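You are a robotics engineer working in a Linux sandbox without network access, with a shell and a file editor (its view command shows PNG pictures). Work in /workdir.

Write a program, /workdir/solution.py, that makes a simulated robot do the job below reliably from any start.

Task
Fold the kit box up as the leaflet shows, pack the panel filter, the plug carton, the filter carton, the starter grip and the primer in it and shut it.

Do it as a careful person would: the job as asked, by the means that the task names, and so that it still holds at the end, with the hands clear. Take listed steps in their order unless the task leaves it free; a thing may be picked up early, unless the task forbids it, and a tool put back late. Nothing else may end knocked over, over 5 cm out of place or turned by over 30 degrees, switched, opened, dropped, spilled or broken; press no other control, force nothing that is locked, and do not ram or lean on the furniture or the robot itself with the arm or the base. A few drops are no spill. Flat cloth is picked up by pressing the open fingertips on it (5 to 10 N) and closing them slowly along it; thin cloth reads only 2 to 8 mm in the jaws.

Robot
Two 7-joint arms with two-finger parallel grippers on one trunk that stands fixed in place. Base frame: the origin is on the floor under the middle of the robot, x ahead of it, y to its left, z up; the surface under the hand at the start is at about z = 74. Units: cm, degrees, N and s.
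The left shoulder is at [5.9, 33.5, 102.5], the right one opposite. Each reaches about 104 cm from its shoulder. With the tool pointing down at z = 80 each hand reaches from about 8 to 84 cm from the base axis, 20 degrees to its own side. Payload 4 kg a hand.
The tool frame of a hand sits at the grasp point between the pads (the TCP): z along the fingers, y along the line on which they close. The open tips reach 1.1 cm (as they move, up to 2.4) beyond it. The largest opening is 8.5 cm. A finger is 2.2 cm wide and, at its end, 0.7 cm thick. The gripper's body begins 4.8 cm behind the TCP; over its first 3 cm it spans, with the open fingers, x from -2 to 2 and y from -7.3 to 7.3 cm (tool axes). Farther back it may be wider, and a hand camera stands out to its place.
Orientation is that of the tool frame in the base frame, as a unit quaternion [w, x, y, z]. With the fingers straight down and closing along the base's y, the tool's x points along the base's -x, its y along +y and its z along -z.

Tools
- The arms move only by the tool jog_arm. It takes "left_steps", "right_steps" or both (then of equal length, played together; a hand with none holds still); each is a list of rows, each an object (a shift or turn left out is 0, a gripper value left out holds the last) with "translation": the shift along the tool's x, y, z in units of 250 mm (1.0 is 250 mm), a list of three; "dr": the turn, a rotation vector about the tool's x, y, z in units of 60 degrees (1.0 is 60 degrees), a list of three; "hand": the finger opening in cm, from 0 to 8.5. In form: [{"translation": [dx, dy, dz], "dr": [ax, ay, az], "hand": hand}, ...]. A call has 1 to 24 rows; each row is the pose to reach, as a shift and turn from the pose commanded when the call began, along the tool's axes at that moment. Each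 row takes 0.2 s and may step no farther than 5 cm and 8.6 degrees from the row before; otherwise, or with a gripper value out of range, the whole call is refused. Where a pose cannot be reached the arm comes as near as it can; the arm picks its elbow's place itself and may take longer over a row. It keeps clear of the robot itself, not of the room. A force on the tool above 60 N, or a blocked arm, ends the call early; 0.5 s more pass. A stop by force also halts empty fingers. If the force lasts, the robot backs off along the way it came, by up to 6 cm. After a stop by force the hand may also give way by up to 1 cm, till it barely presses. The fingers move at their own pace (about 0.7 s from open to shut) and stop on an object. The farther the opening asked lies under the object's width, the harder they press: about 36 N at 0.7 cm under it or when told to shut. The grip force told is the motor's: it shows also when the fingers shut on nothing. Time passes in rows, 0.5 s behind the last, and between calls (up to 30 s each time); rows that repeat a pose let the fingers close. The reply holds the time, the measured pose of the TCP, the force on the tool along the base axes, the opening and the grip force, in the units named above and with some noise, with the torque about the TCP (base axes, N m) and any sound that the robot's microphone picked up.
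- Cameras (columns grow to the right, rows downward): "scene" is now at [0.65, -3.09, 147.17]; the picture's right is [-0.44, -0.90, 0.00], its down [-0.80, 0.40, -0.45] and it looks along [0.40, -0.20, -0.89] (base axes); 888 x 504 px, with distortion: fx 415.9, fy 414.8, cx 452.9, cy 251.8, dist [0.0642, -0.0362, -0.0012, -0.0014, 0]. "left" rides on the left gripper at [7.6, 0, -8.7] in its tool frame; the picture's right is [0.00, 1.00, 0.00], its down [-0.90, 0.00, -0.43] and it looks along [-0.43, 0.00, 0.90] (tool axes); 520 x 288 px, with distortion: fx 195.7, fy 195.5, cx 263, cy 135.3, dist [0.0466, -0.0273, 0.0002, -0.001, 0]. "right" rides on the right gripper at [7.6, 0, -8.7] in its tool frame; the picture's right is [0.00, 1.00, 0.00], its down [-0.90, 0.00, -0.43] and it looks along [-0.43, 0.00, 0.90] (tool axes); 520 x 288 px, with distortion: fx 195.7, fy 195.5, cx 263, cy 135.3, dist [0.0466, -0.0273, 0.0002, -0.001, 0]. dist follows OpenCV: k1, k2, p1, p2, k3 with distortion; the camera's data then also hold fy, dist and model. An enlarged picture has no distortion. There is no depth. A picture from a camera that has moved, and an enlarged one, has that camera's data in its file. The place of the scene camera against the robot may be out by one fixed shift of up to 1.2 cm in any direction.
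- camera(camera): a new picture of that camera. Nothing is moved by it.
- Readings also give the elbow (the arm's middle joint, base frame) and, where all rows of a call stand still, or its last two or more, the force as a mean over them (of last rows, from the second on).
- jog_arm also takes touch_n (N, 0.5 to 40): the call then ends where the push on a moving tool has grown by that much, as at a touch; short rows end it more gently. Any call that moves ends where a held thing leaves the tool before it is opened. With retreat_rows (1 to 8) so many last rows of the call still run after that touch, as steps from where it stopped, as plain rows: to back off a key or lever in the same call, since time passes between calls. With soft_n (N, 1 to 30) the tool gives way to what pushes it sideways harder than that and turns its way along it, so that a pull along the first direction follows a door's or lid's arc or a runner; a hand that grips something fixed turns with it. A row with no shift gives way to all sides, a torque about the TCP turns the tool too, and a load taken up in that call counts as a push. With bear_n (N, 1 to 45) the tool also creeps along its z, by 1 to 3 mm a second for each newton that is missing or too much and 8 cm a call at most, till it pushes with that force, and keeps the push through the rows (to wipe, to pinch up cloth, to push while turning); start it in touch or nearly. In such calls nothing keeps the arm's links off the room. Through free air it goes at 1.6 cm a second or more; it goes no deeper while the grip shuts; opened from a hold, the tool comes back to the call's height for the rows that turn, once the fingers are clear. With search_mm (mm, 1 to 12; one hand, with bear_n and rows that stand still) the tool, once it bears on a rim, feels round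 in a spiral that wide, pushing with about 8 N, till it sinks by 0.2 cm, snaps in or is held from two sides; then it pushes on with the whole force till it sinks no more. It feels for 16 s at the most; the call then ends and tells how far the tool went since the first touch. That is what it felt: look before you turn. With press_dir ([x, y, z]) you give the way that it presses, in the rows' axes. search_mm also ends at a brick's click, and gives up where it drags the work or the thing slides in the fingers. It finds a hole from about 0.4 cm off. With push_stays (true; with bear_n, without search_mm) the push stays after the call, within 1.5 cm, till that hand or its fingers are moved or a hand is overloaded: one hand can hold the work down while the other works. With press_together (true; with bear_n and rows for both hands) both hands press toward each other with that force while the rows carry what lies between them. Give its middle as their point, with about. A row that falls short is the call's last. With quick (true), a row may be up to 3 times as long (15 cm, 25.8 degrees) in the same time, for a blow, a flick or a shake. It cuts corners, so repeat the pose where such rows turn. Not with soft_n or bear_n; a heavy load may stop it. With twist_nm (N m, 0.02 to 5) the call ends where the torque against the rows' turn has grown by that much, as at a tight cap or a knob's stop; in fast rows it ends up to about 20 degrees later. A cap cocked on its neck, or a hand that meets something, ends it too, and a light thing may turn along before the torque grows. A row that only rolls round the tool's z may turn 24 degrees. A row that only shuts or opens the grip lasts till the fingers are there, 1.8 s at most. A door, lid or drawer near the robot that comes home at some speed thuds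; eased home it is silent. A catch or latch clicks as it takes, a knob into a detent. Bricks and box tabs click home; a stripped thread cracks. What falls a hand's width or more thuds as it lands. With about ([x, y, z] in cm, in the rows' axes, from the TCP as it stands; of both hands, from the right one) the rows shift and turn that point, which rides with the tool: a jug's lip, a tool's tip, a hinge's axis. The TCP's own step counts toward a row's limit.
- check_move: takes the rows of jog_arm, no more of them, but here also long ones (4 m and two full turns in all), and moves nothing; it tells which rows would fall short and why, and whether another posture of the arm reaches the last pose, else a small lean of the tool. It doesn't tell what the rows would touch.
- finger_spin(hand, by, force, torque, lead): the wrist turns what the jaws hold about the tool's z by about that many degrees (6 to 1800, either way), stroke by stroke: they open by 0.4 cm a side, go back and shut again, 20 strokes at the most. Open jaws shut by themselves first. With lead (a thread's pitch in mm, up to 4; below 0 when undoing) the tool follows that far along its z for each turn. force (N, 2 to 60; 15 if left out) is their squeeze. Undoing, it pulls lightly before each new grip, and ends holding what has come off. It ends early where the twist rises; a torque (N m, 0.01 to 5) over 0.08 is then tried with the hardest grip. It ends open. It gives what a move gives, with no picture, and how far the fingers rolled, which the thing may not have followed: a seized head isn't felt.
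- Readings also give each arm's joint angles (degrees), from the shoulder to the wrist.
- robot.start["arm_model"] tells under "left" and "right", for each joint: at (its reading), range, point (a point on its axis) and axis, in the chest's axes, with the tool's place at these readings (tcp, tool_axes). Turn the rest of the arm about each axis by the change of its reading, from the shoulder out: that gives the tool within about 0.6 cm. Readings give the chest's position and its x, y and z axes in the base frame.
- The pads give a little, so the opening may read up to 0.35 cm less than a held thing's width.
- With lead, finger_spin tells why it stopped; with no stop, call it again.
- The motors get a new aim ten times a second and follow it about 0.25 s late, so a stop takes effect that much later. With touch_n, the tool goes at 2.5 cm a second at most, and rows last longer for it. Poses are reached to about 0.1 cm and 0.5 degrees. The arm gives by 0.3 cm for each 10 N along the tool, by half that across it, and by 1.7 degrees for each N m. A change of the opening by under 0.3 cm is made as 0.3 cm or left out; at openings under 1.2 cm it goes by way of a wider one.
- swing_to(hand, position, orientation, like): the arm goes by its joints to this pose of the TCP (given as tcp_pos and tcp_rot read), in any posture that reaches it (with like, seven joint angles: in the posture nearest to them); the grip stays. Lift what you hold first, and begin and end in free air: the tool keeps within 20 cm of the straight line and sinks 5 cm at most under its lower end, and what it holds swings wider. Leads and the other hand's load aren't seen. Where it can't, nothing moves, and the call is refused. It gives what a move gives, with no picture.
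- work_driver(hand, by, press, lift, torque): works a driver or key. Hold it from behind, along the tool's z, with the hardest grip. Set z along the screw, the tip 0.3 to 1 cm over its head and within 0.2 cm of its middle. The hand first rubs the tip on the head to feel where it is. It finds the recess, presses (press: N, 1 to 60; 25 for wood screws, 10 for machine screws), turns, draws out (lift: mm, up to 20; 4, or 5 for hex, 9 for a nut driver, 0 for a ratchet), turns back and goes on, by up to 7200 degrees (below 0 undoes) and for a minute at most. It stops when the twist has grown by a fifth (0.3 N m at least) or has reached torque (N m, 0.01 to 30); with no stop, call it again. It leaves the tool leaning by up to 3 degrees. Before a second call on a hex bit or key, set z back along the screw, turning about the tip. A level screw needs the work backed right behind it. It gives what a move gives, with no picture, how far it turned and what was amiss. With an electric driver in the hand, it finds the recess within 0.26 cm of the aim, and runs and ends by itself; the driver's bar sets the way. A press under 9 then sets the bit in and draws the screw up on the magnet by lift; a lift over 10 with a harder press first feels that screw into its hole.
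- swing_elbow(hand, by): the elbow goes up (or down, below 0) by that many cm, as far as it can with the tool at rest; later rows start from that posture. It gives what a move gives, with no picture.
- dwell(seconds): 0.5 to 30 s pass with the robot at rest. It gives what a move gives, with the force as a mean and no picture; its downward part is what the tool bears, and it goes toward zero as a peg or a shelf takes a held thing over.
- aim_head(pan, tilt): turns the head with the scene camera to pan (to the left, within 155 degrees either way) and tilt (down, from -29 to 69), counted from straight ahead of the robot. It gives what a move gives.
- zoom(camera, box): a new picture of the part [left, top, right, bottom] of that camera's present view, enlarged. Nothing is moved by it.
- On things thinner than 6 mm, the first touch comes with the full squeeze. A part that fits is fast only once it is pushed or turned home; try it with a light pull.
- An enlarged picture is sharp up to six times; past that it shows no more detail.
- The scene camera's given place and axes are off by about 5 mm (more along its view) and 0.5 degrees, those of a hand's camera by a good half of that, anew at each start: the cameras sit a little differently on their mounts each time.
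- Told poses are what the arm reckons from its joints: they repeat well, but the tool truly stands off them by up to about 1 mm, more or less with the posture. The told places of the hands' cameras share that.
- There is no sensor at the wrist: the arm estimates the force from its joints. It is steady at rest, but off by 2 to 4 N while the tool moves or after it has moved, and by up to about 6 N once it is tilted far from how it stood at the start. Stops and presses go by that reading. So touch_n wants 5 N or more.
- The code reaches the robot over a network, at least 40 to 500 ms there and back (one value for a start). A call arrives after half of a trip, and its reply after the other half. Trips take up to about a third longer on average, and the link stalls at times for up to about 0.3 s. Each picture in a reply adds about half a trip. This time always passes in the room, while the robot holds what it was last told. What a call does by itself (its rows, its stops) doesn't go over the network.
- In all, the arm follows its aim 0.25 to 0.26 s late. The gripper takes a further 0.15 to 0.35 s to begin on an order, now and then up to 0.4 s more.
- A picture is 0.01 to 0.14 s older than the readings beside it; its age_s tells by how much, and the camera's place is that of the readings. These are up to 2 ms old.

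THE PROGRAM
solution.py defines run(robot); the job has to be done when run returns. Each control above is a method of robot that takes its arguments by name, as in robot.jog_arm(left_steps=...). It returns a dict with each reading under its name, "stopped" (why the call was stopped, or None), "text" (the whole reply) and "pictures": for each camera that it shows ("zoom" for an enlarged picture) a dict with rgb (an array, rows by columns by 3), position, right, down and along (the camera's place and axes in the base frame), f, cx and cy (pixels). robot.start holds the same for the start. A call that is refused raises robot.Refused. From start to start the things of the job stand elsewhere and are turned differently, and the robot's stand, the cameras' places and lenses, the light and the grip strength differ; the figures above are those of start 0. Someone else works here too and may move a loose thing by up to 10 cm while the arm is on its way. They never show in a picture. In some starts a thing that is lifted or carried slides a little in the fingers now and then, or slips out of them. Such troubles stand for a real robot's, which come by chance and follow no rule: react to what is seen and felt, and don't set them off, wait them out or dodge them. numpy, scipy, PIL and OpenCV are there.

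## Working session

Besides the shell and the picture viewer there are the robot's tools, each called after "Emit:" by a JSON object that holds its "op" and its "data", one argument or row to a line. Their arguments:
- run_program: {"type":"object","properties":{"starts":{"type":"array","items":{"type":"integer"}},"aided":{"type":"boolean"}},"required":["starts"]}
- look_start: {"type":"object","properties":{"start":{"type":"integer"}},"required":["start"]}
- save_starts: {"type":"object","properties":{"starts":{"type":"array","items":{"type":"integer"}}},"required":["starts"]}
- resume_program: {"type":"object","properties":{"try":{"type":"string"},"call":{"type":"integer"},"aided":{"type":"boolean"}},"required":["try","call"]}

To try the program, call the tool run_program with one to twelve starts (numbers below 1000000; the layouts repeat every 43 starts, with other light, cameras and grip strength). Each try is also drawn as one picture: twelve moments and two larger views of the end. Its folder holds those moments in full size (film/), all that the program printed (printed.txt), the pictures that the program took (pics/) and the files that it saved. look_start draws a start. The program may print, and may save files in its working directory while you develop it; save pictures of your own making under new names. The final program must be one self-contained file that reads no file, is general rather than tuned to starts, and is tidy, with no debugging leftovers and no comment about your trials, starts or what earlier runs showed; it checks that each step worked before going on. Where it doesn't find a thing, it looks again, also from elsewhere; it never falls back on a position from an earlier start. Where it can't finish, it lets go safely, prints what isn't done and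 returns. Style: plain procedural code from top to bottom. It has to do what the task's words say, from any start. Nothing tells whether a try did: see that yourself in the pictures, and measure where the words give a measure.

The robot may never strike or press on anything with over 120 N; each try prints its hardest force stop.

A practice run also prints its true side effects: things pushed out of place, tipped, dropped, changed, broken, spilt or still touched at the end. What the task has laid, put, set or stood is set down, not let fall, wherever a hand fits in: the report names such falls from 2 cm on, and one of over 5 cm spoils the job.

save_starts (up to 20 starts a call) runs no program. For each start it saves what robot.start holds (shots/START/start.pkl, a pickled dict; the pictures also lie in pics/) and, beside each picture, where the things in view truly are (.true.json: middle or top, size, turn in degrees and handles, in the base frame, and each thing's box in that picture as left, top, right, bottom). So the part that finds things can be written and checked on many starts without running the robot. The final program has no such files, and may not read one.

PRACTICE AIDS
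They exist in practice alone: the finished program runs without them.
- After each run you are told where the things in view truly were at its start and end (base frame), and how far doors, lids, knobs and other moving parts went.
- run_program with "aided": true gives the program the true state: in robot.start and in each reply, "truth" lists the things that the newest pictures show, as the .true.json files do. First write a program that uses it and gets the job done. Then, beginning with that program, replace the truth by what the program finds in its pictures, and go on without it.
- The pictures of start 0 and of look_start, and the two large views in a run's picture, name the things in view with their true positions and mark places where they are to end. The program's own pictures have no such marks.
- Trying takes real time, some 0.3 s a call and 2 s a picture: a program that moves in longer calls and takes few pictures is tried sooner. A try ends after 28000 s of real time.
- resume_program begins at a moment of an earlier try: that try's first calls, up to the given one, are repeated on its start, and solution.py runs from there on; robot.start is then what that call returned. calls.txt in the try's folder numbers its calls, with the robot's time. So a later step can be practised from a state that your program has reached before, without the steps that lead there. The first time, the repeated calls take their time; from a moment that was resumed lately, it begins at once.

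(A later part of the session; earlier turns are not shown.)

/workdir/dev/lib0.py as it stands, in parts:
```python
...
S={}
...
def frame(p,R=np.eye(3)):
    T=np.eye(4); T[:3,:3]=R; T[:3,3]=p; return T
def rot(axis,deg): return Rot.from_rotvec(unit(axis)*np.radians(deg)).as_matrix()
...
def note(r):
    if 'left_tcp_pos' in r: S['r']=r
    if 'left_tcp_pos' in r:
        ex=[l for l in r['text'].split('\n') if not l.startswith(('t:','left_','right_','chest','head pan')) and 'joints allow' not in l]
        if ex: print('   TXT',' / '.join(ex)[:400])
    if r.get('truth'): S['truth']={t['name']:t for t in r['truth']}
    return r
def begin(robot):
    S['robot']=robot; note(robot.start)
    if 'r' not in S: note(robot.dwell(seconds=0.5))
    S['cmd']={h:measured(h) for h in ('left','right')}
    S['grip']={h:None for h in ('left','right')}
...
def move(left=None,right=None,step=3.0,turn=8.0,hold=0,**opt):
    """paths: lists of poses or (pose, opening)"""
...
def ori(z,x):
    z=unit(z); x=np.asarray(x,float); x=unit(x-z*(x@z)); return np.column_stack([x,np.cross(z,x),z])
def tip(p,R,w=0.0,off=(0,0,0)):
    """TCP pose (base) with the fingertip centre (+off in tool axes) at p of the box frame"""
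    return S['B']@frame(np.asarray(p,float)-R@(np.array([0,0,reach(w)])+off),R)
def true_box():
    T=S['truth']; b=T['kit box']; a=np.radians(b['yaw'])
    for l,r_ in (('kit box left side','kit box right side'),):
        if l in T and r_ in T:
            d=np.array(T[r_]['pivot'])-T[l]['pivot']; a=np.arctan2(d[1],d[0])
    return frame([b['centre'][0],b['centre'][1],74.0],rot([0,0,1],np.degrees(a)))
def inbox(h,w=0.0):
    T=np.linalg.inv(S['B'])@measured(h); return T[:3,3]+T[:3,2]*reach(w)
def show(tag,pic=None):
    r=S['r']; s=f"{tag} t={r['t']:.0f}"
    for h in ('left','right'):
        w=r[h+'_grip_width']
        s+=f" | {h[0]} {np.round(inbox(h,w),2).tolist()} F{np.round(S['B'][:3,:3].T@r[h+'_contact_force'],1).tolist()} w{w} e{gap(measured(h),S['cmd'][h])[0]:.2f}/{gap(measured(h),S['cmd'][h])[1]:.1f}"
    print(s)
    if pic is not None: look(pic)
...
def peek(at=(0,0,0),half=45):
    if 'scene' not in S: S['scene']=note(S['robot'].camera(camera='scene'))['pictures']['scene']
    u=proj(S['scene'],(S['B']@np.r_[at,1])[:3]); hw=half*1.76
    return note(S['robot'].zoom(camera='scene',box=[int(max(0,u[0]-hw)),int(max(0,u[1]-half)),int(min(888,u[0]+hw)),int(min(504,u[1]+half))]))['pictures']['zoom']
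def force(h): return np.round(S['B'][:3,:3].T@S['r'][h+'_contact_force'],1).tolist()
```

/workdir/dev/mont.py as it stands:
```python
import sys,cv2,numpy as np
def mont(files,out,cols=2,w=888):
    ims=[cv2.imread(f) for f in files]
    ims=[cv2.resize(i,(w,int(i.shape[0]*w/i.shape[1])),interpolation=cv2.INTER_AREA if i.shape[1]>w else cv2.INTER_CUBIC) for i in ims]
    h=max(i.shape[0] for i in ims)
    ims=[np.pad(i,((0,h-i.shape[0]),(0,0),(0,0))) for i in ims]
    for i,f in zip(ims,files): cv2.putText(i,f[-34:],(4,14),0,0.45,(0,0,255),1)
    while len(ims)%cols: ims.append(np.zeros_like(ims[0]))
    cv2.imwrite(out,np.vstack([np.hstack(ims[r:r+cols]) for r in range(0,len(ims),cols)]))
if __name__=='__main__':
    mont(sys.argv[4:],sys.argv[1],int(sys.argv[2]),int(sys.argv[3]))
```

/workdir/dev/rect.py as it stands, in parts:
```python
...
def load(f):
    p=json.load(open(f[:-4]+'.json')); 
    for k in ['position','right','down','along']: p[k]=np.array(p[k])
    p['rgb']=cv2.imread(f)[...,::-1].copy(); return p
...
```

```bash
cd /workdir; cat > dev/tray.py <<'E'
SIDE={'right':1,'left':-1}; OTHER={'right':'left','left':'right'}
BACK=[0,1,0]
def lean(dx,dy,x=BACK): return ori([np.tan(np.radians(dx)),np.tan(np.radians(dy)),-1],x)
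def cs(a): return np.cos(np.radians(a)),np.sin(np.radians(a))
def st(tag,h=None,at=(0,0,2),half=60):
    peek(at,half); T=S['truth']
    s=' '.join(f"{''.join(w[0] for w in n.split()[2:])}={t['now']:.0f}" for n,t in T.items() if 'now' in t and abs(t['now'])>1)
    b=T.get('kit box')
    if b: s+=f" box{np.round((np.linalg.inv(S['B'])@np.r_[b['centre'],1])[:3],1).tolist()}{b['yaw']:.0f}/{b['tilt']}"
    if h: s+=f" {np.round(inbox(h,S['r'][h+'_grip_width']),1).tolist()} F{force(h)} w{S['r'][h+'_grip_width']}"
    print(tag,s)
def locate():
    peek((0,0,0),110)
    if 'kit box' in S['truth']: S['B']=true_box()
def rise(h,z,w=None):
    T=S['cmd'][h].copy(); T[2,3]=max(T[2,3],74+z); return (T,w)
def park(h): return tip([SIDE[h]*20,-4,18],lean(0,0))
def prepare():
    move(left=[(rot4(S['cmd']['left'],a),0) for a in (90,180)],right=[(rot4(S['cmd']['right'],-a),0) for a in (90,180)])
    move(left=[park('left')],right=[park('right')])
def rot4(T,a): return frame(T[:3,3],rot([0,0,1],a)@T[:3,:3])
def hold_floor(h,x=2.5,y=0,depth=1.3):
    s=SIDE[h]; R=lean(-s*32,0,[s,0,0])
    move(**{h:[(tip([s*x,y,10],R),0),tip([s*x,y,1.5],R)]})
    move(**{h:[tip([s*x,y,0.88-depth],R)]},step=0.6,hold=1)
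def release(h):
    move(**{h:[rise(h,14),park(h)]})
def fold_side(h,top=165):
    s=SIDE[h]; R=lean(0,0)
    f=lambda x,z: tip([s*(x+0.65),0,z],R)
    move(**{h:[(f(15.1,8),0),f(15.1,1)]})
    move(**{h:[f(15.1,-0.15)]},step=0.6,hold=1)
    move(**{h:[f(13.4,-0.15)]+[f(9.65+4.9*cs(a)[0]-1.15,3.9*cs(a)[1]) for a in (10,20,30,40)]},step=0.25); st('lift',h)
    path=[f(11.8,3.1),f(10.8,3.5)]
    for a in range(90,top+1,15):
        c,n=cs(a); path.append(f(9.65+3.8*c+0.15*n,0.15+3.8*n-0.15*c))
    move(**{h:path},step=0.6,hold=1); st('over',h)
    move(**{h:path[::-1]+[f(11.5,8)]},step=1.2); st('rest')
def fold_ear(h,e):
    """e=-1 front ear, +1 back ear"""
    s=SIDE[h]; R=lean(0,20 if e>0 else 0); W=6.0; z=2.5
    def f(dx,dy,w=W,z=z):
        # inner finger's pad centre at dx outward of the hinge, dy beyond the hinge
        return tip([s*(9.65+dx+w/2),e*(6.82+dy),z],R,w)
    move(**{h:[(f(5.6,2.2,z=8),W),f(5.6,2.2)]},hold=1)
    move(**{h:[f(3,3.6),f(0,3.6),f(-2.2,3.0),f(-3.3,1.5),f(-3.3,-2.0)]},step=0.8,hold=1); st('swept',h)
    T=tip([s*9.45,e*(6.82-2.4),z],R,1.0)
    move(**{h:[(T,0.9),(T,0.9)]},hold=4); st('pinch',h)
    move(**{h:[(T,W)]},hold=3)
    move(**{h:[f(-3.0,-2.4,z=8)]}); st('ear')
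def sides_and_ears():
    prepare(); locate()
    hold_floor('left'); fold_side('right'); release('left'); release('right'); locate()
    hold_floor('right'); fold_side('left'); locate()
    fold_ear('left',-1); fold_ear('left',1); release('right'); release('left'); locate()
    hold_floor('left'); locate(); fold_ear('right',-1); fold_ear('right',1); release('right'); release('left'); st('done')
E
cat > dev/e1.py <<'E'
def run(robot):
    begin(robot); S['B']=true_box()
    robot.aim_head(pan=0,tilt=55)
    sides_and_ears()
E
cat > mk <<'E'
#!/bin/bash
cd /workdir; cat dev/lib0.py dev/tray.py dev/$1.py > solution.py; python3 -m py_compile solution.py
E
./mk e1
```

```text
(no output)
```

Emit:
{"op": "run_program", "data": {
  "starts": [6],
  "aided": true
}}

```text
start 6: the program ran to its end; ended at 133 s after 70 calls; force stops 2, the hardest at 60 N; side effects: none; picture: runs/012_start6/film.png
truly, at the start (base frame, cm): kit box middle [52.3, 0.2, 74.1], turned -94.0 degrees; panel filter middle [47.8, 22.6, 75.0], turned 95.0 degrees; kit box inside top [52.5, 0.2, 74.3], turned -94.0 degrees; plug carton middle [40.5, 37.8, 75.1], turned 4.0 degrees; filter carton middle [60.1, -32.9, 75.1], turned 4.0 degrees; starter grip middle [47.1, -21.7, 74.9], turned -60.0 degrees; primer middle [54.0, 28.0, 75.1], turned 152.0 degrees; kit box right side middle [51.4, -11.9, 74.1], turned to 0.0 degrees (shut 90.0, open 0.0); kit box right front ear middle [41.7, -11.1, 74.1], turned to -0.0 degrees (shut 90.0, open 0.0); kit box left front ear middle [43.5, 13.0, 74.1], turned to -0.0 degrees (shut 90.0, open 0.0); kit box right back ear middle [61.0, -12.6, 74.1], turned to 0.0 degrees (shut 90.0, open 0.0); kit box left side middle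 [53.2, 12.3, 74.1], turned to 0.0 degrees (shut 90.0, open 0.0); kit box left back ear middle [62.7, 11.6, 74.1], turned to 0.0 degrees (shut 90.0, open 0.0); kit box right lid wing middle [70.5, -12.2, 74.1], turned to 0.0 degrees (shut 90.0, open 0.0); kit box front wall middle [42.7, 0.9, 74.1], turned to -0.0 degrees (shut 90.0, open 0.0); kit box back wall middle [61.9, -0.5, 74.1], turned to -0.0 degrees (shut 90.0, open 0.0)
truly, at the end (base frame, cm): kit box middle [52.9, -3.1, 74.2], turned -98.0 degrees; panel filter middle [47.8, 22.6, 75.0], turned 95.0 degrees; kit box inside top [53.0, -3.1, 74.3], turned -98.0 degrees; plug carton middle [40.5, 37.8, 75.1], turned 4.0 degrees; filter carton middle [60.1, -32.9, 75.1], turned 4.0 degrees; starter grip middle [47.1, -21.7, 74.9], turned -60.0 degrees; primer middle [54.0, 28.0, 75.1], turned 152.0 degrees; kit box right side middle [51.5, -13.2, 76.6], turned to 77.0 degrees (shut 90.0, open 0.0); kit box right front ear middle [41.9, -11.9, 76.6], turned to 1.1 degrees (shut 90.0, open 0.0); kit box left side middle [54.2, 7.0, 76.6], turned to 77.4 degrees (shut 90.0, open 0.0); kit box left front ear middle [44.5, 8.0, 76.6], turned to 5.4 degrees (shut 90.0, open 0.0); kit box right back ear middle [61.0, -14.4, 76.5], turned to 1.3 degrees (shut 90.0, open 0.0); kit box left back ear middle [63.7, 6.2, 76.4], turned to -10.9 degrees (shut 90.0, open 0.0); kit box front wall middle [43.3, -1.8, 74.2], turned to 0.7 degrees (shut 90.0, open 0.0); kit box wall top middle [40.6, -1.5, 74.2], turned to -0.2 degrees (shut 90.0, open 0.0); kit box inner wall middle [37.8, -1.1, 74.3], turned to 1.3 degrees (shut 90.0, open 0.0)
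truly, parts that move: kit box right side turns from 90 (shut) to 0 (open) degrees: 0 at the start, 0 to 146.8 on the way, 77 at the end; kit box right front ear turns from 90 (shut) to 0 (open) degrees: -0 at the start, -27.1 to 1.8 on the way, 1.1 at the end; kit box left front ear turns from 90 (shut) to 0 (open) degrees: -0 at the start, -29.1 to 9.2 on the way, 5.4 at the end; kit box right back ear turns from 90 (shut) to 0 (open) degrees: 0 at the start, -27 to 17.3 on the way, 1.3 at the end; kit box left side turns from 90 (shut) to 0 (open) degrees: 0 at the start, 0 to 147.7 on the way, 77.4 at the end; kit box left back ear turns from 90 (shut) to 0 (open) degrees: 0 at the start, -29.1 to 0 on the way, -10.9 at the end; kit box right lid wing turns from 90 (shut) to 0 (open) degrees: 0 at the start, 0 to 0.1 on the way, 0.1 at the end; kit box front wall turns from 90 (shut) to 0 (open) degrees: -0 at the start, -0.5 to 1.1 on the way, 0.7 at the end
rbe=-12 rfe=-12 lfe=-16 lbe=-16 box[-0.0, 0.1, 0.1]-94/0
swept lfe=9 rs=77 ls=78 rfe=-12 rbe=-9 iw=1 box[0.7, 1.8, 0.1]-100/0 [-9.3, -4.8, 2.5] F[-0.2, 0.2, 0.6] w6.0
pinch lfe=9 rs=77 ls=88 rfe=-12 rbe=-9 iw=1 box[0.7, 1.8, 0.1]-100/0 [-9.5, -4.4, 2.5] F[-2.1, 1.1, 1.0] w0.8
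ear rs=77 lfe=9 ls=78 rfe=-12 rbe=-9 iw=1 box[0.7, 1.8, 0.1]-100/0
   TXT stops so far: 1, the hardest at 60 N / stopped in row 15 (right hand): the force on the tool passed its limit at 60 N (the readings are from after the stop); the commanded pose is now the measured one
swept lbe=-11 ls=118 rs=77 rfe=-12 rbe=-9 box[1.5, 1.5, 0.2]-101/0 [-10.1, 9.2, 2.6] F[-3.3, 1.9, 2.2] w6.0
   TXT stops so far: 1, the hardest at 60 N
pinch ls=83 lbe=-11 rs=76 lfe=5 rbe=-9 rfe=-12 box[2.7, 0.8, 0.1]-99/0 [-9.4, 4.3, 2.5] F[-1.1, 1.1, -0.6] w0.95
   TXT stops so far: 1, the hardest at 60 N
   TXT stops so far: 1, the hardest at 60 N
ear ls=78 rs=76 lbe=-11 rbe=-9 rfe=-12 lfe=5 box[3.5, 0.8, 0.1]-97/0
   TXT stops so far: 1, the hardest at 60 N
   TXT stops so far: 1, the hardest at 60 N
   TXT stops so far: 1, the hardest at 60 N
   TXT stops so far: 1, the hardest at 60 N
   TXT stops so far: 1, the hardest at 60 N
   TXT stops so far: 1, the hardest at 60 N
swept rs=77 rfe=2 ls=78 lfe=5 lbe=-11 rbe=-9 box[-0.2, 0.5, 0.1]-97/0 [9.5, -4.0, 3.6] F[-1.4, -0.8, -1.8] w6.0
   TXT stops so far: 1, the hardest at 60 N
pinch rs=85 ls=78 rfe=2 lfe=5 lbe=-11 rbe=-9 box[-0.2, 0.5, 0.1]-97/0 [9.6, -3.6, 3.7] F[-1.2, 0.2, -3.0] w0.95
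   TXT stops so far: 1, the hardest at 60 N
   TXT stops so far: 1, the hardest at 60 N
ear ls=78 rs=77 rfe=2 lfe=5 lbe=-11 iw=1 box[-0.2, 0.5, 0.1]-97/0
   TXT stops so far: 1, the hardest at 60 N
   TXT stops so far: 1, the hardest at 60 N
swept rbe=17 rs=107 ls=78 fw=1 bw=-4 lfe=5 lbe=-11 box[-0.2, -0.0, 0.3]-99/1 [9.9, 5.8, 4.0] F[2.4, 2.2, -0.4] w6.23
   TXT stops so far: 2, the hardest at 60 N / stopped in row 3 (left hand): the force on the tool passed its limit at 60 N (the readings are from after the stop); the commanded pose is now the measured one
pinch rs=85 rbe=1 ls=77 lfe=5 lbe=-11 rfe=1 box[0.0, -0.1, 0.1]-98/0 [9.6, 5.4, 3.9] F[-1.5, -1.3, -0.6] w0.91
   TXT stops so far: 2, the hardest at 60 N
   TXT stops so far: 2, the hardest at 60 N
ear ls=77 rs=77 rbe=1 lfe=5 lbe=-11 rfe=1 box[-0.1, -0.1, 0.1]-98/0
   TXT stops so far: 2, the hardest at 60 N
   TXT stops so far: 2, the hardest at 60 N
done rs=77 rfe=1 ls=77 lfe=5 rbe=1 lbe=-11 iw=1 box[-0.1, -0.1, 0.2]-98/0
```

```bash
cd /workdir; head -8 runs/012_start6/printed.txt | cut -c1-250; grep -n "" runs/012_start6/calls.txt | sed -n 14,40p | cut -d: -f2 | tr '\n' ';'; ls runs/012_start6/pics/*zoom.png | tr '\n' ' ' | sed 's/runs.012_start6.pics.//g'; python3 dev/mont.py tmp/m1.png 3 600 $(ls runs/012_start6/pics/*zoom.png | sed -n '3p;4p;7p;9p;10p;13p')
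```

```text
lift rs=33 box[-0.1, 0.1, 0.1]-94/0 [14.1, 0.0, 2.6] F[14.2, 1.4, 4.5] w0.0
over rs=147 rbe=-27 rfe=-27 box[-0.1, 0.1, 0.1]-94/0 [6.9, 0.0, 2.2] F[4.4, -1.7, 14.7] w0.0
rest rs=77 rbe=-12 rfe=-12 box[-0.1, 0.1, 0.1]-94/0
lift ls=34 rs=77 rbe=-12 rfe=-12 box[-0.0, 0.1, 0.1]-94/0 [-14.1, 0.0, 2.7] F[-17.6, 1.6, 5.9] w0.0
over ls=148 rs=77 lbe=-29 lfe=-29 rbe=-12 rfe=-12 box[-0.0, 0.1, 0.1]-94/0 [-6.9, 0.1, 2.3] F[-6.5, -3.1, 17.7] w0.0
rest rs=77 ls=77 rbe=-12 rfe=-12 lfe=-16 lbe=-16 box[-0.0, 0.1, 0.1]-94/0
swept lfe=9 rs=77 ls=78 rfe=-12 rbe=-9 iw=1 box[0.7, 1.8, 0.1]-100/0 [-9.3, -4.8, 2.5] F[-0.2, 0.2, 0.6] w6.0
pinch lfe=9 rs=77 ls=88 rfe=-12 rbe=-9 iw=1 box[0.7, 1.8, 0.1]-100/0 [-9.5, -4.4, 2.5] F[-2.1, 1.1, 1.0] w0.8
14 31.1 s jog_arm;15 31.4 s zoom;16 35.6 s jog_arm;17 37.6 s jog_arm;18 37.8 s zoom;19 41.6 s jog_arm;20 43.3 s jog_arm;21 45.5 s jog_arm;22 46.8 s jog_arm;23 51.5 s jog_arm;24 51.7 s zoom;25 55.9 s jog_arm;26 56.1 s zoom;27 60.2 s jog_arm;28 60.5 s zoom;29 60.8 s zoom;30 63.0 s jog_arm;31 68.2 s jog_arm;32 68.4 s zoom;33 70.5 s jog_arm;34 70.7 s zoom;35 73.1 s jog_arm;36 74.2 s jog_arm;37 74.4 s zoom;38 77.0 s jog_arm;39 80.6 s jog_arm;40 80.8 s zoom;006_zoom.png 014_zoom.png 016_zoom.png 019_zoom.png 023_zoom.png 031_zoom.png 033_zoom.png 036_zoom.png 037_zoom.png 041_zoom.png 043_zoom.png 047_zoom.png 051_zoom.png 053_zoom.png 057_zoom.png 061_zoom.png 065_zoom.png 069_zoom.png 071_zoom.png 075_zoom.png 079_zoom.png 081_zoom.png 084_zoom.png 088_zoom.png 
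```

View /workdir/tmp/m1.png

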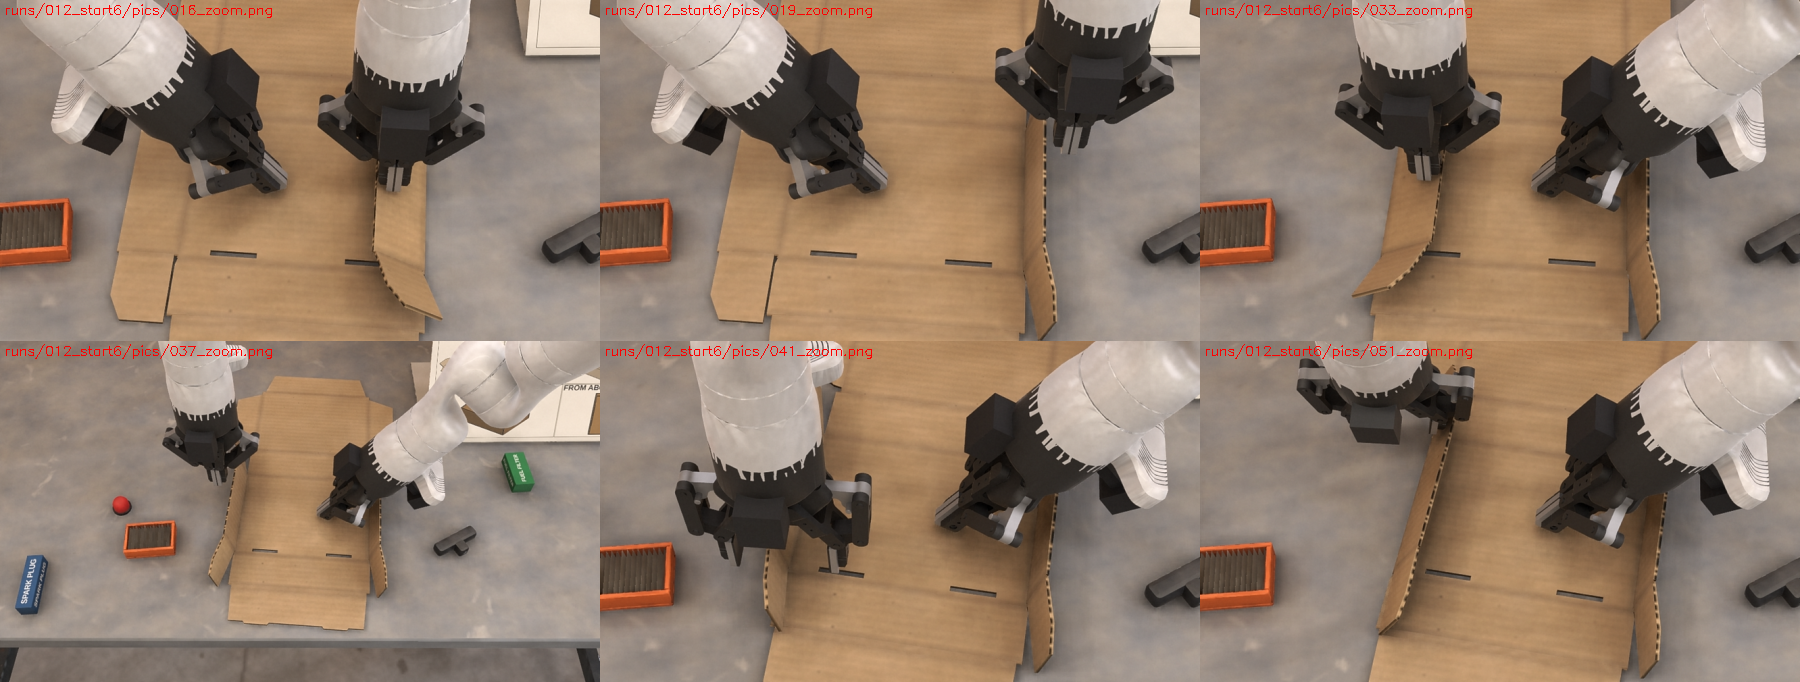

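```bash
cd /workdir; sed -i "s/'chest','head pan'))/'chest','head pan','stops so far'))/" dev/lib0.py
python3 - <<'E'
s=open('dev/tray.py').read()
a=s.index('def fold_ear'); b=s.index('def sides_and_ears')
s=s[:a]+'''def fold_ear(h,e,pinch=3.0):
    """e=-1 front ear, +1 back ear"""
    s=SIDE[h]; W=6.0
    def f(dx,dy,z,b):
        # inner finger's pad edge at dx outward of the hinge, dy beyond the hinge
        R=rot([0,1,0],s*b)@lean(0,15 if e>0 else 0)
        return tip([s*(9.65+dx),e*(6.82+dy),z],R,W,[0,-s*W/2*np.sign(R[0,1]),0])
    move(**{h:[(f(5.8,2.9,8,25),W),f(5.8,2.9,1.3,25)]},hold=1)
    move(**{h:[f(2.5,3.9,1.3,25),f(0,4.0,1.3,25)]},step=0.8,hold=1); st('s1',h)
    move(**{h:[f(-2.0,3.4,1.5,22),f(-3.0,2.0,1.8,10),f(-3.3,0.5,2.0,0)]},step=0.8,hold=1); st('s2',h)
    move(**{h:[f(-3.3,-2.0,2.0,0)]},step=0.8,hold=1); st('swept',h)
    T=tip([s*(9.9-pinch/2),e*(6.82-2.2),2.0],lean(0,15 if e>0 else 0),pinch)
    move(**{h:[(T,pinch)]},hold=4); st('pinch',h)
    move(**{h:[(f(-3.3,-2,2,0),W)]},hold=3)
    move(**{h:[f(-3.3,-2.0,8,0)]}); st('ear')
'''+s[b:]
s=s.replace("def fold_side(h,top=165):","def fold_side(h,top=165,extra=0.5,wait=0):")
s=s.replace("    move(**{h:path},step=0.6,hold=1); st('over',h)","    path.append(f(5.9,1.3-extra))\n    move(**{h:path},step=0.6,hold=1); st('over',h)\n    if wait: S['robot'].dwell(seconds=wait)")
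s=s.replace("fold_side('left')","fold_side('left',wait=20)").replace("fold_ear('left',1);","fold_ear('left',1,1.0);").replace("fold_ear('right',-1); fold_ear('right',1);","fold_ear('right',-1,2.0); fold_ear('right',1,4.0);")
open('dev/tray.py','w').write(s)
E
./mk e1
```

```text
(no output)
```

Emit:
{"op": "run_program", "data": {
  "starts": [6],
  "aided": true
}}

```text
start 6: the program ran to its end; ended at 167 s after 87 calls; force stops 0; side effects: none; picture: runs/013_start6/film.png
truly, at the start (base frame, cm): kit box middle [52.3, 0.2, 74.1], turned -94.0 degrees; panel filter middle [47.8, 22.6, 75.0], turned 95.0 degrees; kit box inside top [52.5, 0.2, 74.3], turned -94.0 degrees; plug carton middle [40.5, 37.8, 75.1], turned 4.0 degrees; filter carton middle [60.1, -32.9, 75.1], turned 4.0 degrees; starter grip middle [47.1, -21.7, 74.9], turned -60.0 degrees; primer middle [54.0, 28.0, 75.1], turned 152.0 degrees; kit box right side middle [51.4, -11.9, 74.1], turned to 0.0 degrees (shut 90.0, open 0.0); kit box right front ear middle [41.7, -11.1, 74.1], turned to -0.0 degrees (shut 90.0, open 0.0); kit box left front ear middle [43.5, 13.0, 74.1], turned to -0.0 degrees (shut 90.0, open 0.0); kit box right back ear middle [61.0, -12.6, 74.1], turned to 0.0 degrees (shut 90.0, open 0.0); kit box left side middle [53.2, 12.3, 74.1], turned to 0.0 degrees (shut 90.0, open 0.0); kit box left back ear middle [62.7, 11.6, 74.1], turned to 0.0 degrees (shut 90.0, open 0.0); kit box right lid wing middle [70.5, -12.2, 74.1], turned to 0.0 degrees (shut 90.0, open 0.0); kit box front wall middle [42.7, 0.9, 74.1], turned to -0.0 degrees (shut 90.0, open 0.0); kit box back wall middle [61.9, -0.5, 74.1], turned to -0.0 degrees (shut 90.0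, open 0.0)
truly, at the end (base frame, cm): kit box middle [52.5, -0.2, 74.2], turned -93.0 degrees; panel filter middle [49.9, 17.4, 75.0], turned 125.0 degrees; kit box inside top [52.7, -0.2, 74.3], turned -93.0 degrees; plug carton middle [40.5, 37.8, 75.1], turned 4.0 degrees; filter carton middle [60.1, -32.9, 75.1], turned 4.0 degrees; starter grip middle [47.1, -21.7, 74.9], turned -60.0 degrees; primer middle [54.0, 28.0, 75.1], turned 152.0 degrees; kit box right side middle [52.0, -10.7, 76.5], turned to 69.9 degrees (shut 90.0, open 0.0); kit box right front ear middle [44.9, -7.6, 77.4], turned to 82.1 degrees (shut 90.0, open 0.0); kit box left side middle [53.0, 9.1, 76.6], turned to 95.8 degrees (shut 90.0, open 0.0); kit box left front ear middle [43.2, 9.8, 76.6], turned to -4.2 degrees (shut 90.0, open 0.0); kit box right back ear middle [59.6, -8.6, 77.4], turned to 76.2 degrees (shut 90.0, open 0.0); kit box left back ear middle [62.5, 8.9, 76.6], turned to -4.2 degrees (shut 90.0, open 0.0); kit box front wall middle [42.9, 0.2, 74.2], turned to 0.4 degrees (shut 90.0, open 0.0); kit box wall top middle [40.1, 0.4, 74.2], turned to 0.7 degrees (shut 90.0, open 0.0); kit box inner wall middle [37.4, 0.5, 74.3], turned to 1.0 degrees (shut 90.0, open 0.0)
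truly, parts that move: kit box right side turns from 90 (shut) to 0 (open) degrees: 0 at the start, 0 to 151.7 on the way, 69.9 at the end; kit box right front ear turns from 90 (shut) to 0 (open) degrees: -0 at the start, -43.3 to 151.9 on the way, 82.1 at the end; kit box left front ear turns from 90 (shut) to 0 (open) degrees: -0 at the start, -74.7 to 20.8 on the way, -4.2 at the end; kit box right back ear turns from 90 (shut) to 0 (open) degrees: 0 at the start, -43.2 to 136.4 on the way, 76.2 at the end; kit box left side turns from 90 (shut) to 0 (open) degrees: 0 at the start, 0 to 159.6 on the way, 95.8 at the end; kit box left back ear turns from 90 (shut) to 0 (open) degrees: 0 at the start, -74.7 to 18.4 on the way, -4.2 at the end; kit box right lid wing turns from 90 (shut) to 0 (open) degrees: 0 at the start, 0 to 0.1 on the way, 0.1 at the end; kit box front wall turns from 90 (shut) to 0 (open) degrees: -0 at the start, -12 to 2.8 on the way, 0.4 at the end
-4.8, 21.4] w0.0
rest rs=81 rfe=-32 rbe=-32 box[-0.1, 0.1, 0.1]-94/0
lift ls=33 rs=81 rbe=-32 rfe=-32 box[0.2, 0.1, 0.1]-94/0 [-14.1, 0.0, 2.6] F[-15.4, 1.7, 4.7] w0.0
over ls=151 rs=81 lbe=-40 lfe=-40 rbe=-32 rfe=-32 box[0.2, 0.1, 0.1]-94/0 [-6.7, 0.1, 2.1] F[-7.0, -5.3, 23.6] w0.0
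rest rs=81 ls=96 lfe=-43 lbe=-43 rbe=-32 rfe=-32 box[0.1, 0.1, 0.1]-94/0
s1 lfe=9 rs=81 ls=96 rbe=-32 rfe=-32 box[-0.0, 0.0, 0.1]-94/0 [-12.7, -10.7, 0.3] F[-6.9, -0.3, 8.8] w6.19
s2 lfe=21 rs=85 ls=123 fw=-12 bw=3 wt=5 rfe=-32 rbe=-31 iw=4 box[0.3, 0.9, 0.5]-95/3 [-10.0, -8.1, 1.9] F[-11.8, -10.5, 4.3] w6.12
swept lfe=-8 rs=81 ls=138 rbe=-31 rfe=-32 iw=1 box[0.3, 0.8, 0.1]-95/0 [-9.3, -4.9, 2.1] F[-2.6, -1.7, 2.5] w6.12
pinch lfe=-10 ls=138 rs=81 rbe=-31 rfe=-32 iw=1 box[0.3, 0.8, 0.1]-95/0 [-8.4, -4.7, 2.1] F[-4.1, -0.3, 1.8] w3.12
ear rs=81 lfe=-4 ls=96 rbe=-31 rfe=-32 iw=1 box[0.3, 0.8, 0.1]-95/0
s1 lbe=6 rs=81 ls=96 rbe=-31 rfe=-32 box[0.4, 0.7, 0.1]-94/0 [-12.4, 10.8, 0.2] F[-5.3, 0.2, 4.0] w6.23
s2 lbe=18 rs=85 ls=124 fw=3 bw=-11 rbe=-31 rfe=-31 box[0.4, 0.2, 0.5]-93/3 [-10.3, 8.1, 2.3] F[-13.8, 13.4, 5.5] w6.08
swept ls=139 lbe=-12 rs=81 rbe=-31 rfe=-31 lfe=-12 box[0.5, 0.0, 0.1]-93/0 [-9.4, 4.9, 2.0] F[-3.9, 3.4, 1.7] w6.12
pinch ls=122 lbe=-4 rs=81 rbe=-31 rfe=-31 lfe=-4 box[0.5, 0.0, 0.1]-93/0 [-9.5, 4.6, 2.0] F[-3.3, 1.2, -1.0] w1.03
ear rs=81 ls=96 lbe=-4 rbe=-31 rfe=-31 iw=1 box[0.4, 0.0, 0.1]-93/0
s1 rfe=19 ls=96 lbe=-4 lfe=-4 rs=81 iw=1 box[-0.0, 0.1, 0.1]-93/0 [12.5, -10.9, 0.2] F[1.7, 2.4, 2.3] w6.23
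s2 rfe=98 ls=96 rs=81 lbe=-4 lfe=-4 iw=1 box[0.1, 0.1, 0.1]-93/0 [9.2, -7.4, 2.0] F[-0.8, -1.1, 1.4] w6.04
swept rfe=131 rs=80 ls=96 lbe=-4 lfe=-4 iw=1 box[0.1, 0.1, 0.1]-93/0 [9.4, -4.9, 2.0] F[-1.9, -0.6, 0.3] w6.04
pinch rfe=152 rs=89 ls=96 lbe=-4 lfe=-4 rbe=-31 box[0.1, 0.1, 0.1]-93/0 [8.9, -4.6, 2.1] F[-1.0, 0.3, -2.6] w2.05
ear ls=96 rfe=82 rs=80 lbe=-4 lfe=-4 iw=1 box[0.1, 0.1, 0.1]-93/0
s1 rbe=24 ls=96 rs=81 lbe=-4 lfe=-4 rfe=82 box[0.1, 0.1, 0.1]-93/0 [12.5, 10.8, 0.2] F[3.8, -0.3, 1.9] w6.27
s2 rbe=114 ls=96 rs=88 lbe=-4 lfe=-4 rfe=82 box[0.1, 0.1, 0.1]-93/0 [9.3, 7.3, 2.1] F[-1.2, 1.0, -2.1] w6.04
swept rbe=134 rs=80 ls=96 lbe=-4 lfe=-4 rfe=82 box[0.1, 0.1, 0.1]-93/0 [9.3, 4.8, 2.1] F[-0.8, 0.3, -2.1] w6.04
pinch rbe=136 rs=89 ls=96 lbe=-4 rfe=82 lfe=-4 box[0.1, 0.1, 0.1]-93/0 [7.9, 4.6, 2.1] F[-1.1, 1.1, -0.6] w4.07
ear ls=96 rbe=76 rs=70 lbe=-4 lfe=-4 rfe=82 box[0.1, 0.1, 0.1]-93/0
done rs=70 rfe=82 ls=96 lfe=-4 rbe=76 lbe=-4 box[-0.0, 0.1, 0.2]-93/0
```

```bash
cd /workdir
python3 - <<'E'
s=open('dev/tray.py').read()
a=s.index('def fold_ear'); b=s.index('def sides_and_ears')
s=s[:a]+'''def fold_ear(h,e,top=150):
    """e=-1 front ear, +1 back ear"""
    s=SIDE[h]
    def f(dx,dy,b,z=1.0):
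        R=rot([0,1,0],s*b)@lean(0,15 if e>0 else 0)
        return tip([s*(9.65+dx),e*(6.82+dy),z+0.3*(e>0)],R)
    def arc(a):
        c,n=cs(a); r=3.9; d=1.25*abs(c)+1.1*abs(n)+0.15
        return f(0.2-r*n+d*c,r*c+d*n,np.interp(a,[30,100],[22,0]))
    move(**{h:[(f(3.6,0.3,22,8),0),f(3.6,0.3,22)]})
    path=[arc(a) for a in range(-30,top+1,15)]
    move(**{h:path},step=1.0,hold=1); st('swept',h)
    move(**{h:[arc(a) for a in range(top,59,-15)]+[arc(60)@frame([0,0,-7])]},step=1.5); st('ear')
def fold_inner(h,top=160):
    R=lean(0,0,[SIDE[h],0,0])
    f=lambda y,z: tip([0,-(y+0.65),z],R)
    move(**{h:[(f(18.0,8),0),f(18.0,1)]})
    move(**{h:[f(18.0,-0.15)]},step=0.6,hold=1)
    move(**{h:[f(16.5,-0.15)]},step=0.25); st('push',h)
    move(**{h:[f(12.4+5.05*cs(a)[0]-0.95,4.0*cs(a)[1]) for a in (10,20)]},step=0.25); st('lift',h)
    move(**{h:[f(12.4+5.05*cs(a)[0]-0.95,4.0*cs(a)[1]) for a in (30,40)]},step=0.25); st('lift',h)
    path=[f(14.5,3.1),f(13.5,3.6)]
    for a in list(range(90,top,15))+[top]:
        c,n=cs(a); c2,n2=cs(a/2); path.append(f(12.09+0.63*c2+3.6*c+0.15*n,0.15+0.63*n2+3.6*n-0.15*c))
    move(**{h:path[:3]},step=0.6,hold=1); st('90',h)
    move(**{h:path[3:]},step=0.6,hold=1); st('over',h)
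    move(**{h:path[::-1]+[f(15,9)]},step=1.2); st('rest')
'''+s[b:]
s=s.replace("fold_side('left',wait=20)","fold_side('left')").replace("fold_ear('left',1,1.0);","fold_ear('left',1);").replace("fold_ear('right',-1,2.0); fold_ear('right',1,4.0);","fold_ear('right',-1); fold_ear('right',1);")
open('dev/tray.py','w').write(s)
E
cat > dev/e1.py <<'E'
def run(robot):
    begin(robot); S['B']=true_box()
    robot.aim_head(pan=0,tilt=55)
    sides_and_ears()
    locate(); hold_floor('left',1.5,1.0); fold_inner('right')
E
./mk e1
```

```text
(no output)
```

Emit:
{"op": "run_program", "data": {
  "starts": [6],
  "aided": true
}}

```text
start 6: the program ran to its end; ended at 157 s after 75 calls; force stops 0; side effects: kit box is still touched; picture: runs/014_start6/film.png
truly, at the start (base frame, cm): kit box middle [52.3, 0.2, 74.1], turned -94.0 degrees; panel filter middle [47.8, 22.6, 75.0], turned 95.0 degrees; kit box inside top [52.5, 0.2, 74.3], turned -94.0 degrees; plug carton middle [40.5, 37.8, 75.1], turned 4.0 degrees; filter carton middle [60.1, -32.9, 75.1], turned 4.0 degrees; starter grip middle [47.1, -21.7, 74.9], turned -60.0 degrees; primer middle [54.0, 28.0, 75.1], turned 152.0 degrees; kit box right side middle [51.4, -11.9, 74.1], turned to 0.0 degrees (shut 90.0, open 0.0); kit box right front ear middle [41.7, -11.1, 74.1], turned to -0.0 degrees (shut 90.0, open 0.0); kit box left front ear middle [43.5, 13.0, 74.1], turned to -0.0 degrees (shut 90.0, open 0.0); kit box right back ear middle [61.0, -12.6, 74.1], turned to 0.0 degrees (shut 90.0, open 0.0); kit box left side middle [53.2, 12.3, 74.1], turned to 0.0 degrees (shut 90.0, open 0.0); kit box left back ear middle [62.7, 11.6, 74.1], turned to 0.0 degrees (shut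 90.0, open 0.0); kit box right lid wing middle [70.5, -12.2, 74.1], turned to 0.0 degrees (shut 90.0, open 0.0); kit box front wall middle [42.7, 0.9, 74.1], turned to -0.0 degrees (shut 90.0, open 0.0); kit box back wall middle [61.9, -0.5, 74.1], turned to -0.0 degrees (shut 90.0, open 0.0)
truly, at the end (base frame, cm): kit box middle [53.5, 0.2, 74.1], turned -94.0 degrees; panel filter middle [47.8, 22.6, 75.0], turned 95.0 degrees; kit box inside top [53.7, 0.2, 74.3], turned -94.0 degrees; plug carton middle [40.5, 37.8, 75.1], turned 4.0 degrees; filter carton middle [60.1, -32.9, 75.1], turned 4.0 degrees; starter grip middle [47.1, -21.7, 74.9], turned -60.0 degrees; primer middle [54.0, 28.0, 75.1], turned 152.0 degrees; kit box left side middle [54.2, 10.4, 76.5], turned to 75.3 degrees (shut 90.0, open 0.0); kit box left back ear middle [61.5, 7.3, 77.2], turned to 76.9 degrees (shut 90.0, open 0.0); kit box inner wall middle [40.2, 1.1, 76.6], turned to 68.5 degrees (shut 90.0, open 0.0); kit box left front ear middle [46.6, 8.2, 77.2], turned to 77.9 degrees (shut 90.0, open 0.0); kit box back wall middle [63.1, -0.5, 74.2], turned to 0.0 degrees (shut 90.0, open 0.0); kit box front wall middle [43.9, 0.8, 74.2], turned to 0.7 degrees (shut 90.0, open 0.0); kit box wall top middle [41.1, 1.0, 74.3], turned to 6.8 degrees (shut 90.0, open 0.0); kit box right back ear middle [60.4, -8.1, 77.2], turned to 76.4 degrees (shut 90.0, open 0.0); kit box right side middle [52.8, -10.1, 76.5], turned to 74.4 degrees (shut 90.0, open 0.0)
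truly, parts that move: kit box right side turns from 90 (shut) to 0 (open) degrees: 0 at the start, 0 to 149.7 on the way, 74.4 at the end; kit box right front ear turns from 90 (shut) to 0 (open) degrees: -0 at the start, -36.5 to 148.1 on the way, 77.9 at the end; kit box left front ear turns from 90 (shut) to 0 (open) degrees: -0 at the start, -43.7 to 148.2 on the way, 77.9 at the end; kit box right back ear turns from 90 (shut) to 0 (open) degrees: 0 at the start, -36.5 to 145.8 on the way, 76.4 at the end; kit box left side turns from 90 (shut) to 0 (open) degrees: 0 at the start, 0 to 151.8 on the way, 75.3 at the end; kit box left back ear turns from 90 (shut) to 0 (open) degrees: 0 at the start, -43.6 to 145.7 on the way, 76.9 at the end; kit box right lid wing turns from 90 (shut) to 0 (open) degrees: 0 at the start, 0 to 0 on the way, 0 at the end; kit box front wall turns from 90 (shut) to 0 (open) degrees: -0 at the start, -0 to 5.6 on the way, 0.7 at the end
lift rs=30 box[-0.2, 0.1, 0.1]-94/0 [14.1, 0.0, 2.4] F[13.7, 0.6, 3.7] w0.0
over rs=150 rbe=-36 rfe=-36 box[-0.2, 0.1, 0.1]-94/0 [6.9, 0.1, 2.0] F[7.6, -4.6, 20.3] w0.0
rest rs=80 rfe=-29 rbe=-29 box[-0.2, 0.1, 0.1]-94/0
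lift ls=33 rs=80 rbe=-29 rfe=-28 box[0.1, 0.1, 0.1]-94/0 [-14.1, 0.0, 2.6] F[-16.7, 1.3, 4.6] w0.0
over ls=152 rs=80 lbe=-44 lfe=-44 rbe=-29 rfe=-28 box[0.1, 0.1, 0.1]-94/0 [-6.5, 0.1, 2.2] F[-5.3, -5.0, 24.6] w0.0
rest rs=80 ls=82 rbe=-29 rfe=-28 lfe=-33 lbe=-33 box[0.1, 0.1, 0.1]-94/0
swept lfe=148 ls=89 rs=80 rbe=-29 rfe=-28 box[-0.0, 0.0, 0.1]-94/0 [-6.3, -4.4, 1.1] F[-0.8, -0.2, 2.1] w0.0
ear rs=80 lfe=78 rbe=-29 rfe=-28 ls=81 box[-0.0, 0.0, 0.1]-94/0
swept lbe=146 ls=76 rs=80 lfe=78 rbe=-29 rfe=-28 box[-0.0, 0.0, 0.1]-94/0 [-6.3, 4.3, 1.3] F[-0.8, 2.3, -0.5] w0.0
ear rs=80 lbe=77 ls=75 rbe=-29 rfe=-28 lfe=78 box[-0.1, -0.0, 0.1]-94/0
swept rfe=148 rs=88 ls=75 lfe=78 lbe=77 box[-0.0, 0.0, 0.1]-94/0 [6.3, -4.4, 1.1] F[-2.8, -0.8, 0.6] w0.0
ear ls=75 rfe=78 lfe=78 lbe=77 rs=80 box[-0.0, 0.0, 0.1]-94/0
swept rbe=146 rs=75 ls=75 lfe=78 lbe=77 rfe=78 box[0.1, 0.1, 0.1]-94/0 [6.3, 4.3, 1.4] F[-3.1, -1.6, -1.2] w0.0
ear ls=75 rbe=77 lfe=78 lbe=77 rs=74 rfe=78 box[0.1, 0.1, 0.1]-94/0
done rs=74 ls=75 rfe=78 lfe=78 rbe=77 lbe=77 box[-0.0, 0.0, 0.2]-94/0
push ls=75 lbe=77 lfe=78 rbe=76 rfe=78 box[0.1, 0.3, 0.1]-94/0 [-0.1, -17.7, 0.0] F[1.4, -7.4, 3.3] w0.0
lift iw=3 wt=4 ls=75 lbe=77 fw=4 lfe=78 rbe=76 rfe=78 box[0.1, 0.5, 0.1]-94/0 [0.0, -17.4, 1.3] F[1.2, -9.1, -2.1] w0.0
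lift iw=8 wt=9 ls=75 lbe=77 fw=6 lfe=78 rbe=76 rfe=78 box[0.1, 0.8, 0.1]-94/0 [0.1, -16.7, 2.5] F[1.9, -9.0, -0.7] w0.0
90 iw=53 wt=17 ls=75 lbe=77 lfe=78 rfe=78 rbe=76 box[0.0, 1.0, 0.1]-94/0 [-0.0, -13.7, 4.6] F[1.1, -9.8, 8.9] w0.0
over iw=131 wt=14 ls=75 lfe=78 lbe=77 rfe=78 rbe=76 box[0.0, 1.0, 0.1]-94/0 [-0.1, -9.4, 2.3] F[0.1, -0.4, 2.2] w0.0
rest ls=75 lbe=77 iw=68 lfe=78 wt=7 rbe=76 rs=74 box[0.0, 1.0, 0.1]-94/0
```

```bash
cd /workdir; cat >> dev/lib0.py <<'E'
RESUME=None
import copy as _copy
class Proxy:
    def __init__(s,robot):
        s.r=robot; s.n=RESUME['n'] if RESUME else 0; s.log={}; s.start=robot.start; s.Refused=robot.Refused
    def snap(s):
        s.log[s.n]=_copy.deepcopy({k:v for k,v in S.items() if k not in('robot','r','scene','truth','pics')})
    def __getattr__(s,k):
        def f(**kw):
            s.snap(); s.n+=1
            return getattr(s.r,k)(**kw)
        return f
def run(robot):
    p=Proxy(robot)
    try:
        begin(p)
        if RESUME: S.update(RESUME['S'])
        main(p)
    finally:
        p.snap(); pickle.dump(p.log,open('states.pkl','wb'))
E
sed -i 's/    print(tag,s)/    print(S["robot"].n,tag,s)/' dev/tray.py
cat > mk <<'E'
#!/usr/bin/env python3
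import sys,pickle,glob,base64,py_compile
a=sys.argv
s=''.join(open(f'/workdir/dev/{n}.py').read() for n in ['lib0','tray',a[1]])
if len(a)>2:
    d=glob.glob(f'/workdir/runs/{int(a[2]):03d}_*')[0]; n=int(a[3])
    st=pickle.load(open(glob.glob(d+'/**/states.pkl',recursive=True)[0],'rb'))[n]
    s=s.replace('RESUME=None',f"import base64\nRESUME={{'n':{n},'S':pickle.loads(base64.b64decode({base64.b64encode(pickle.dumps(st))!r}))}}")
    print(d)
open('/workdir/solution.py','w').write(s); py_compile.compile('/workdir/solution.py')
E
python3 - <<'E'
s=open('dev/tray.py').read()
s=s.replace("np.interp(a,[30,100],[22,0])","np.interp(a,[30,90,130],[22,0,-14 if e>0 else -4])")
s=s.replace("def fold_ear(h,e,top=150):","def fold_ear(h,e,top=155):").replace("range(-30,top+1,15)]","list(range(-30,top,15))+[top]]")
s=s.replace("    fold_ear('left',-1); fold_ear('left',1);","    fold_ear('left',-1); fold_ear('left',1); show('h');")
s+='''
def straddle(h,ya,za,b,w):
    """front finger's pad edge at (ya,za); body leaning b degrees to the front"""
    R=lean(0,b,[SIDE[h],0,0])
    return (tip([0,ya,za],R,w,[0,-w/2*np.sign(R[1,1]),0]),w)
'''
open('dev/tray.py','w').write(s)
E
cat > dev/e1.py <<'E'
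def main(robot):
    S['B']=true_box()
    robot.aim_head(pan=0,tilt=55)
    sides_and_ears()
    locate(); hold_floor('left',1.5,1.0); show('hold'); fold_inner('right'); show('hold')
    locate(); h='right'
    def q(ya,za,b,w=8.5): return straddle(h,ya,za,b,w)
    move(right=[q(-15,7,35),q(-14,0.6,35)],hold=2); st('in',h)
    move(right=[q(-12.3,0.6,35),q(-11.9,1.2,35),q(-11.2,2.0,35)],step=0.5); st('a',h)
    move(right=[q(-10.2,2.8,35),q(-9,3.3,35)],step=0.5); st('b',h)
    move(right=[q(-7.4,3.5,35)],step=0.5); st('c',h); show('hold')
E
./mk e1
```

```text
(no output)
```

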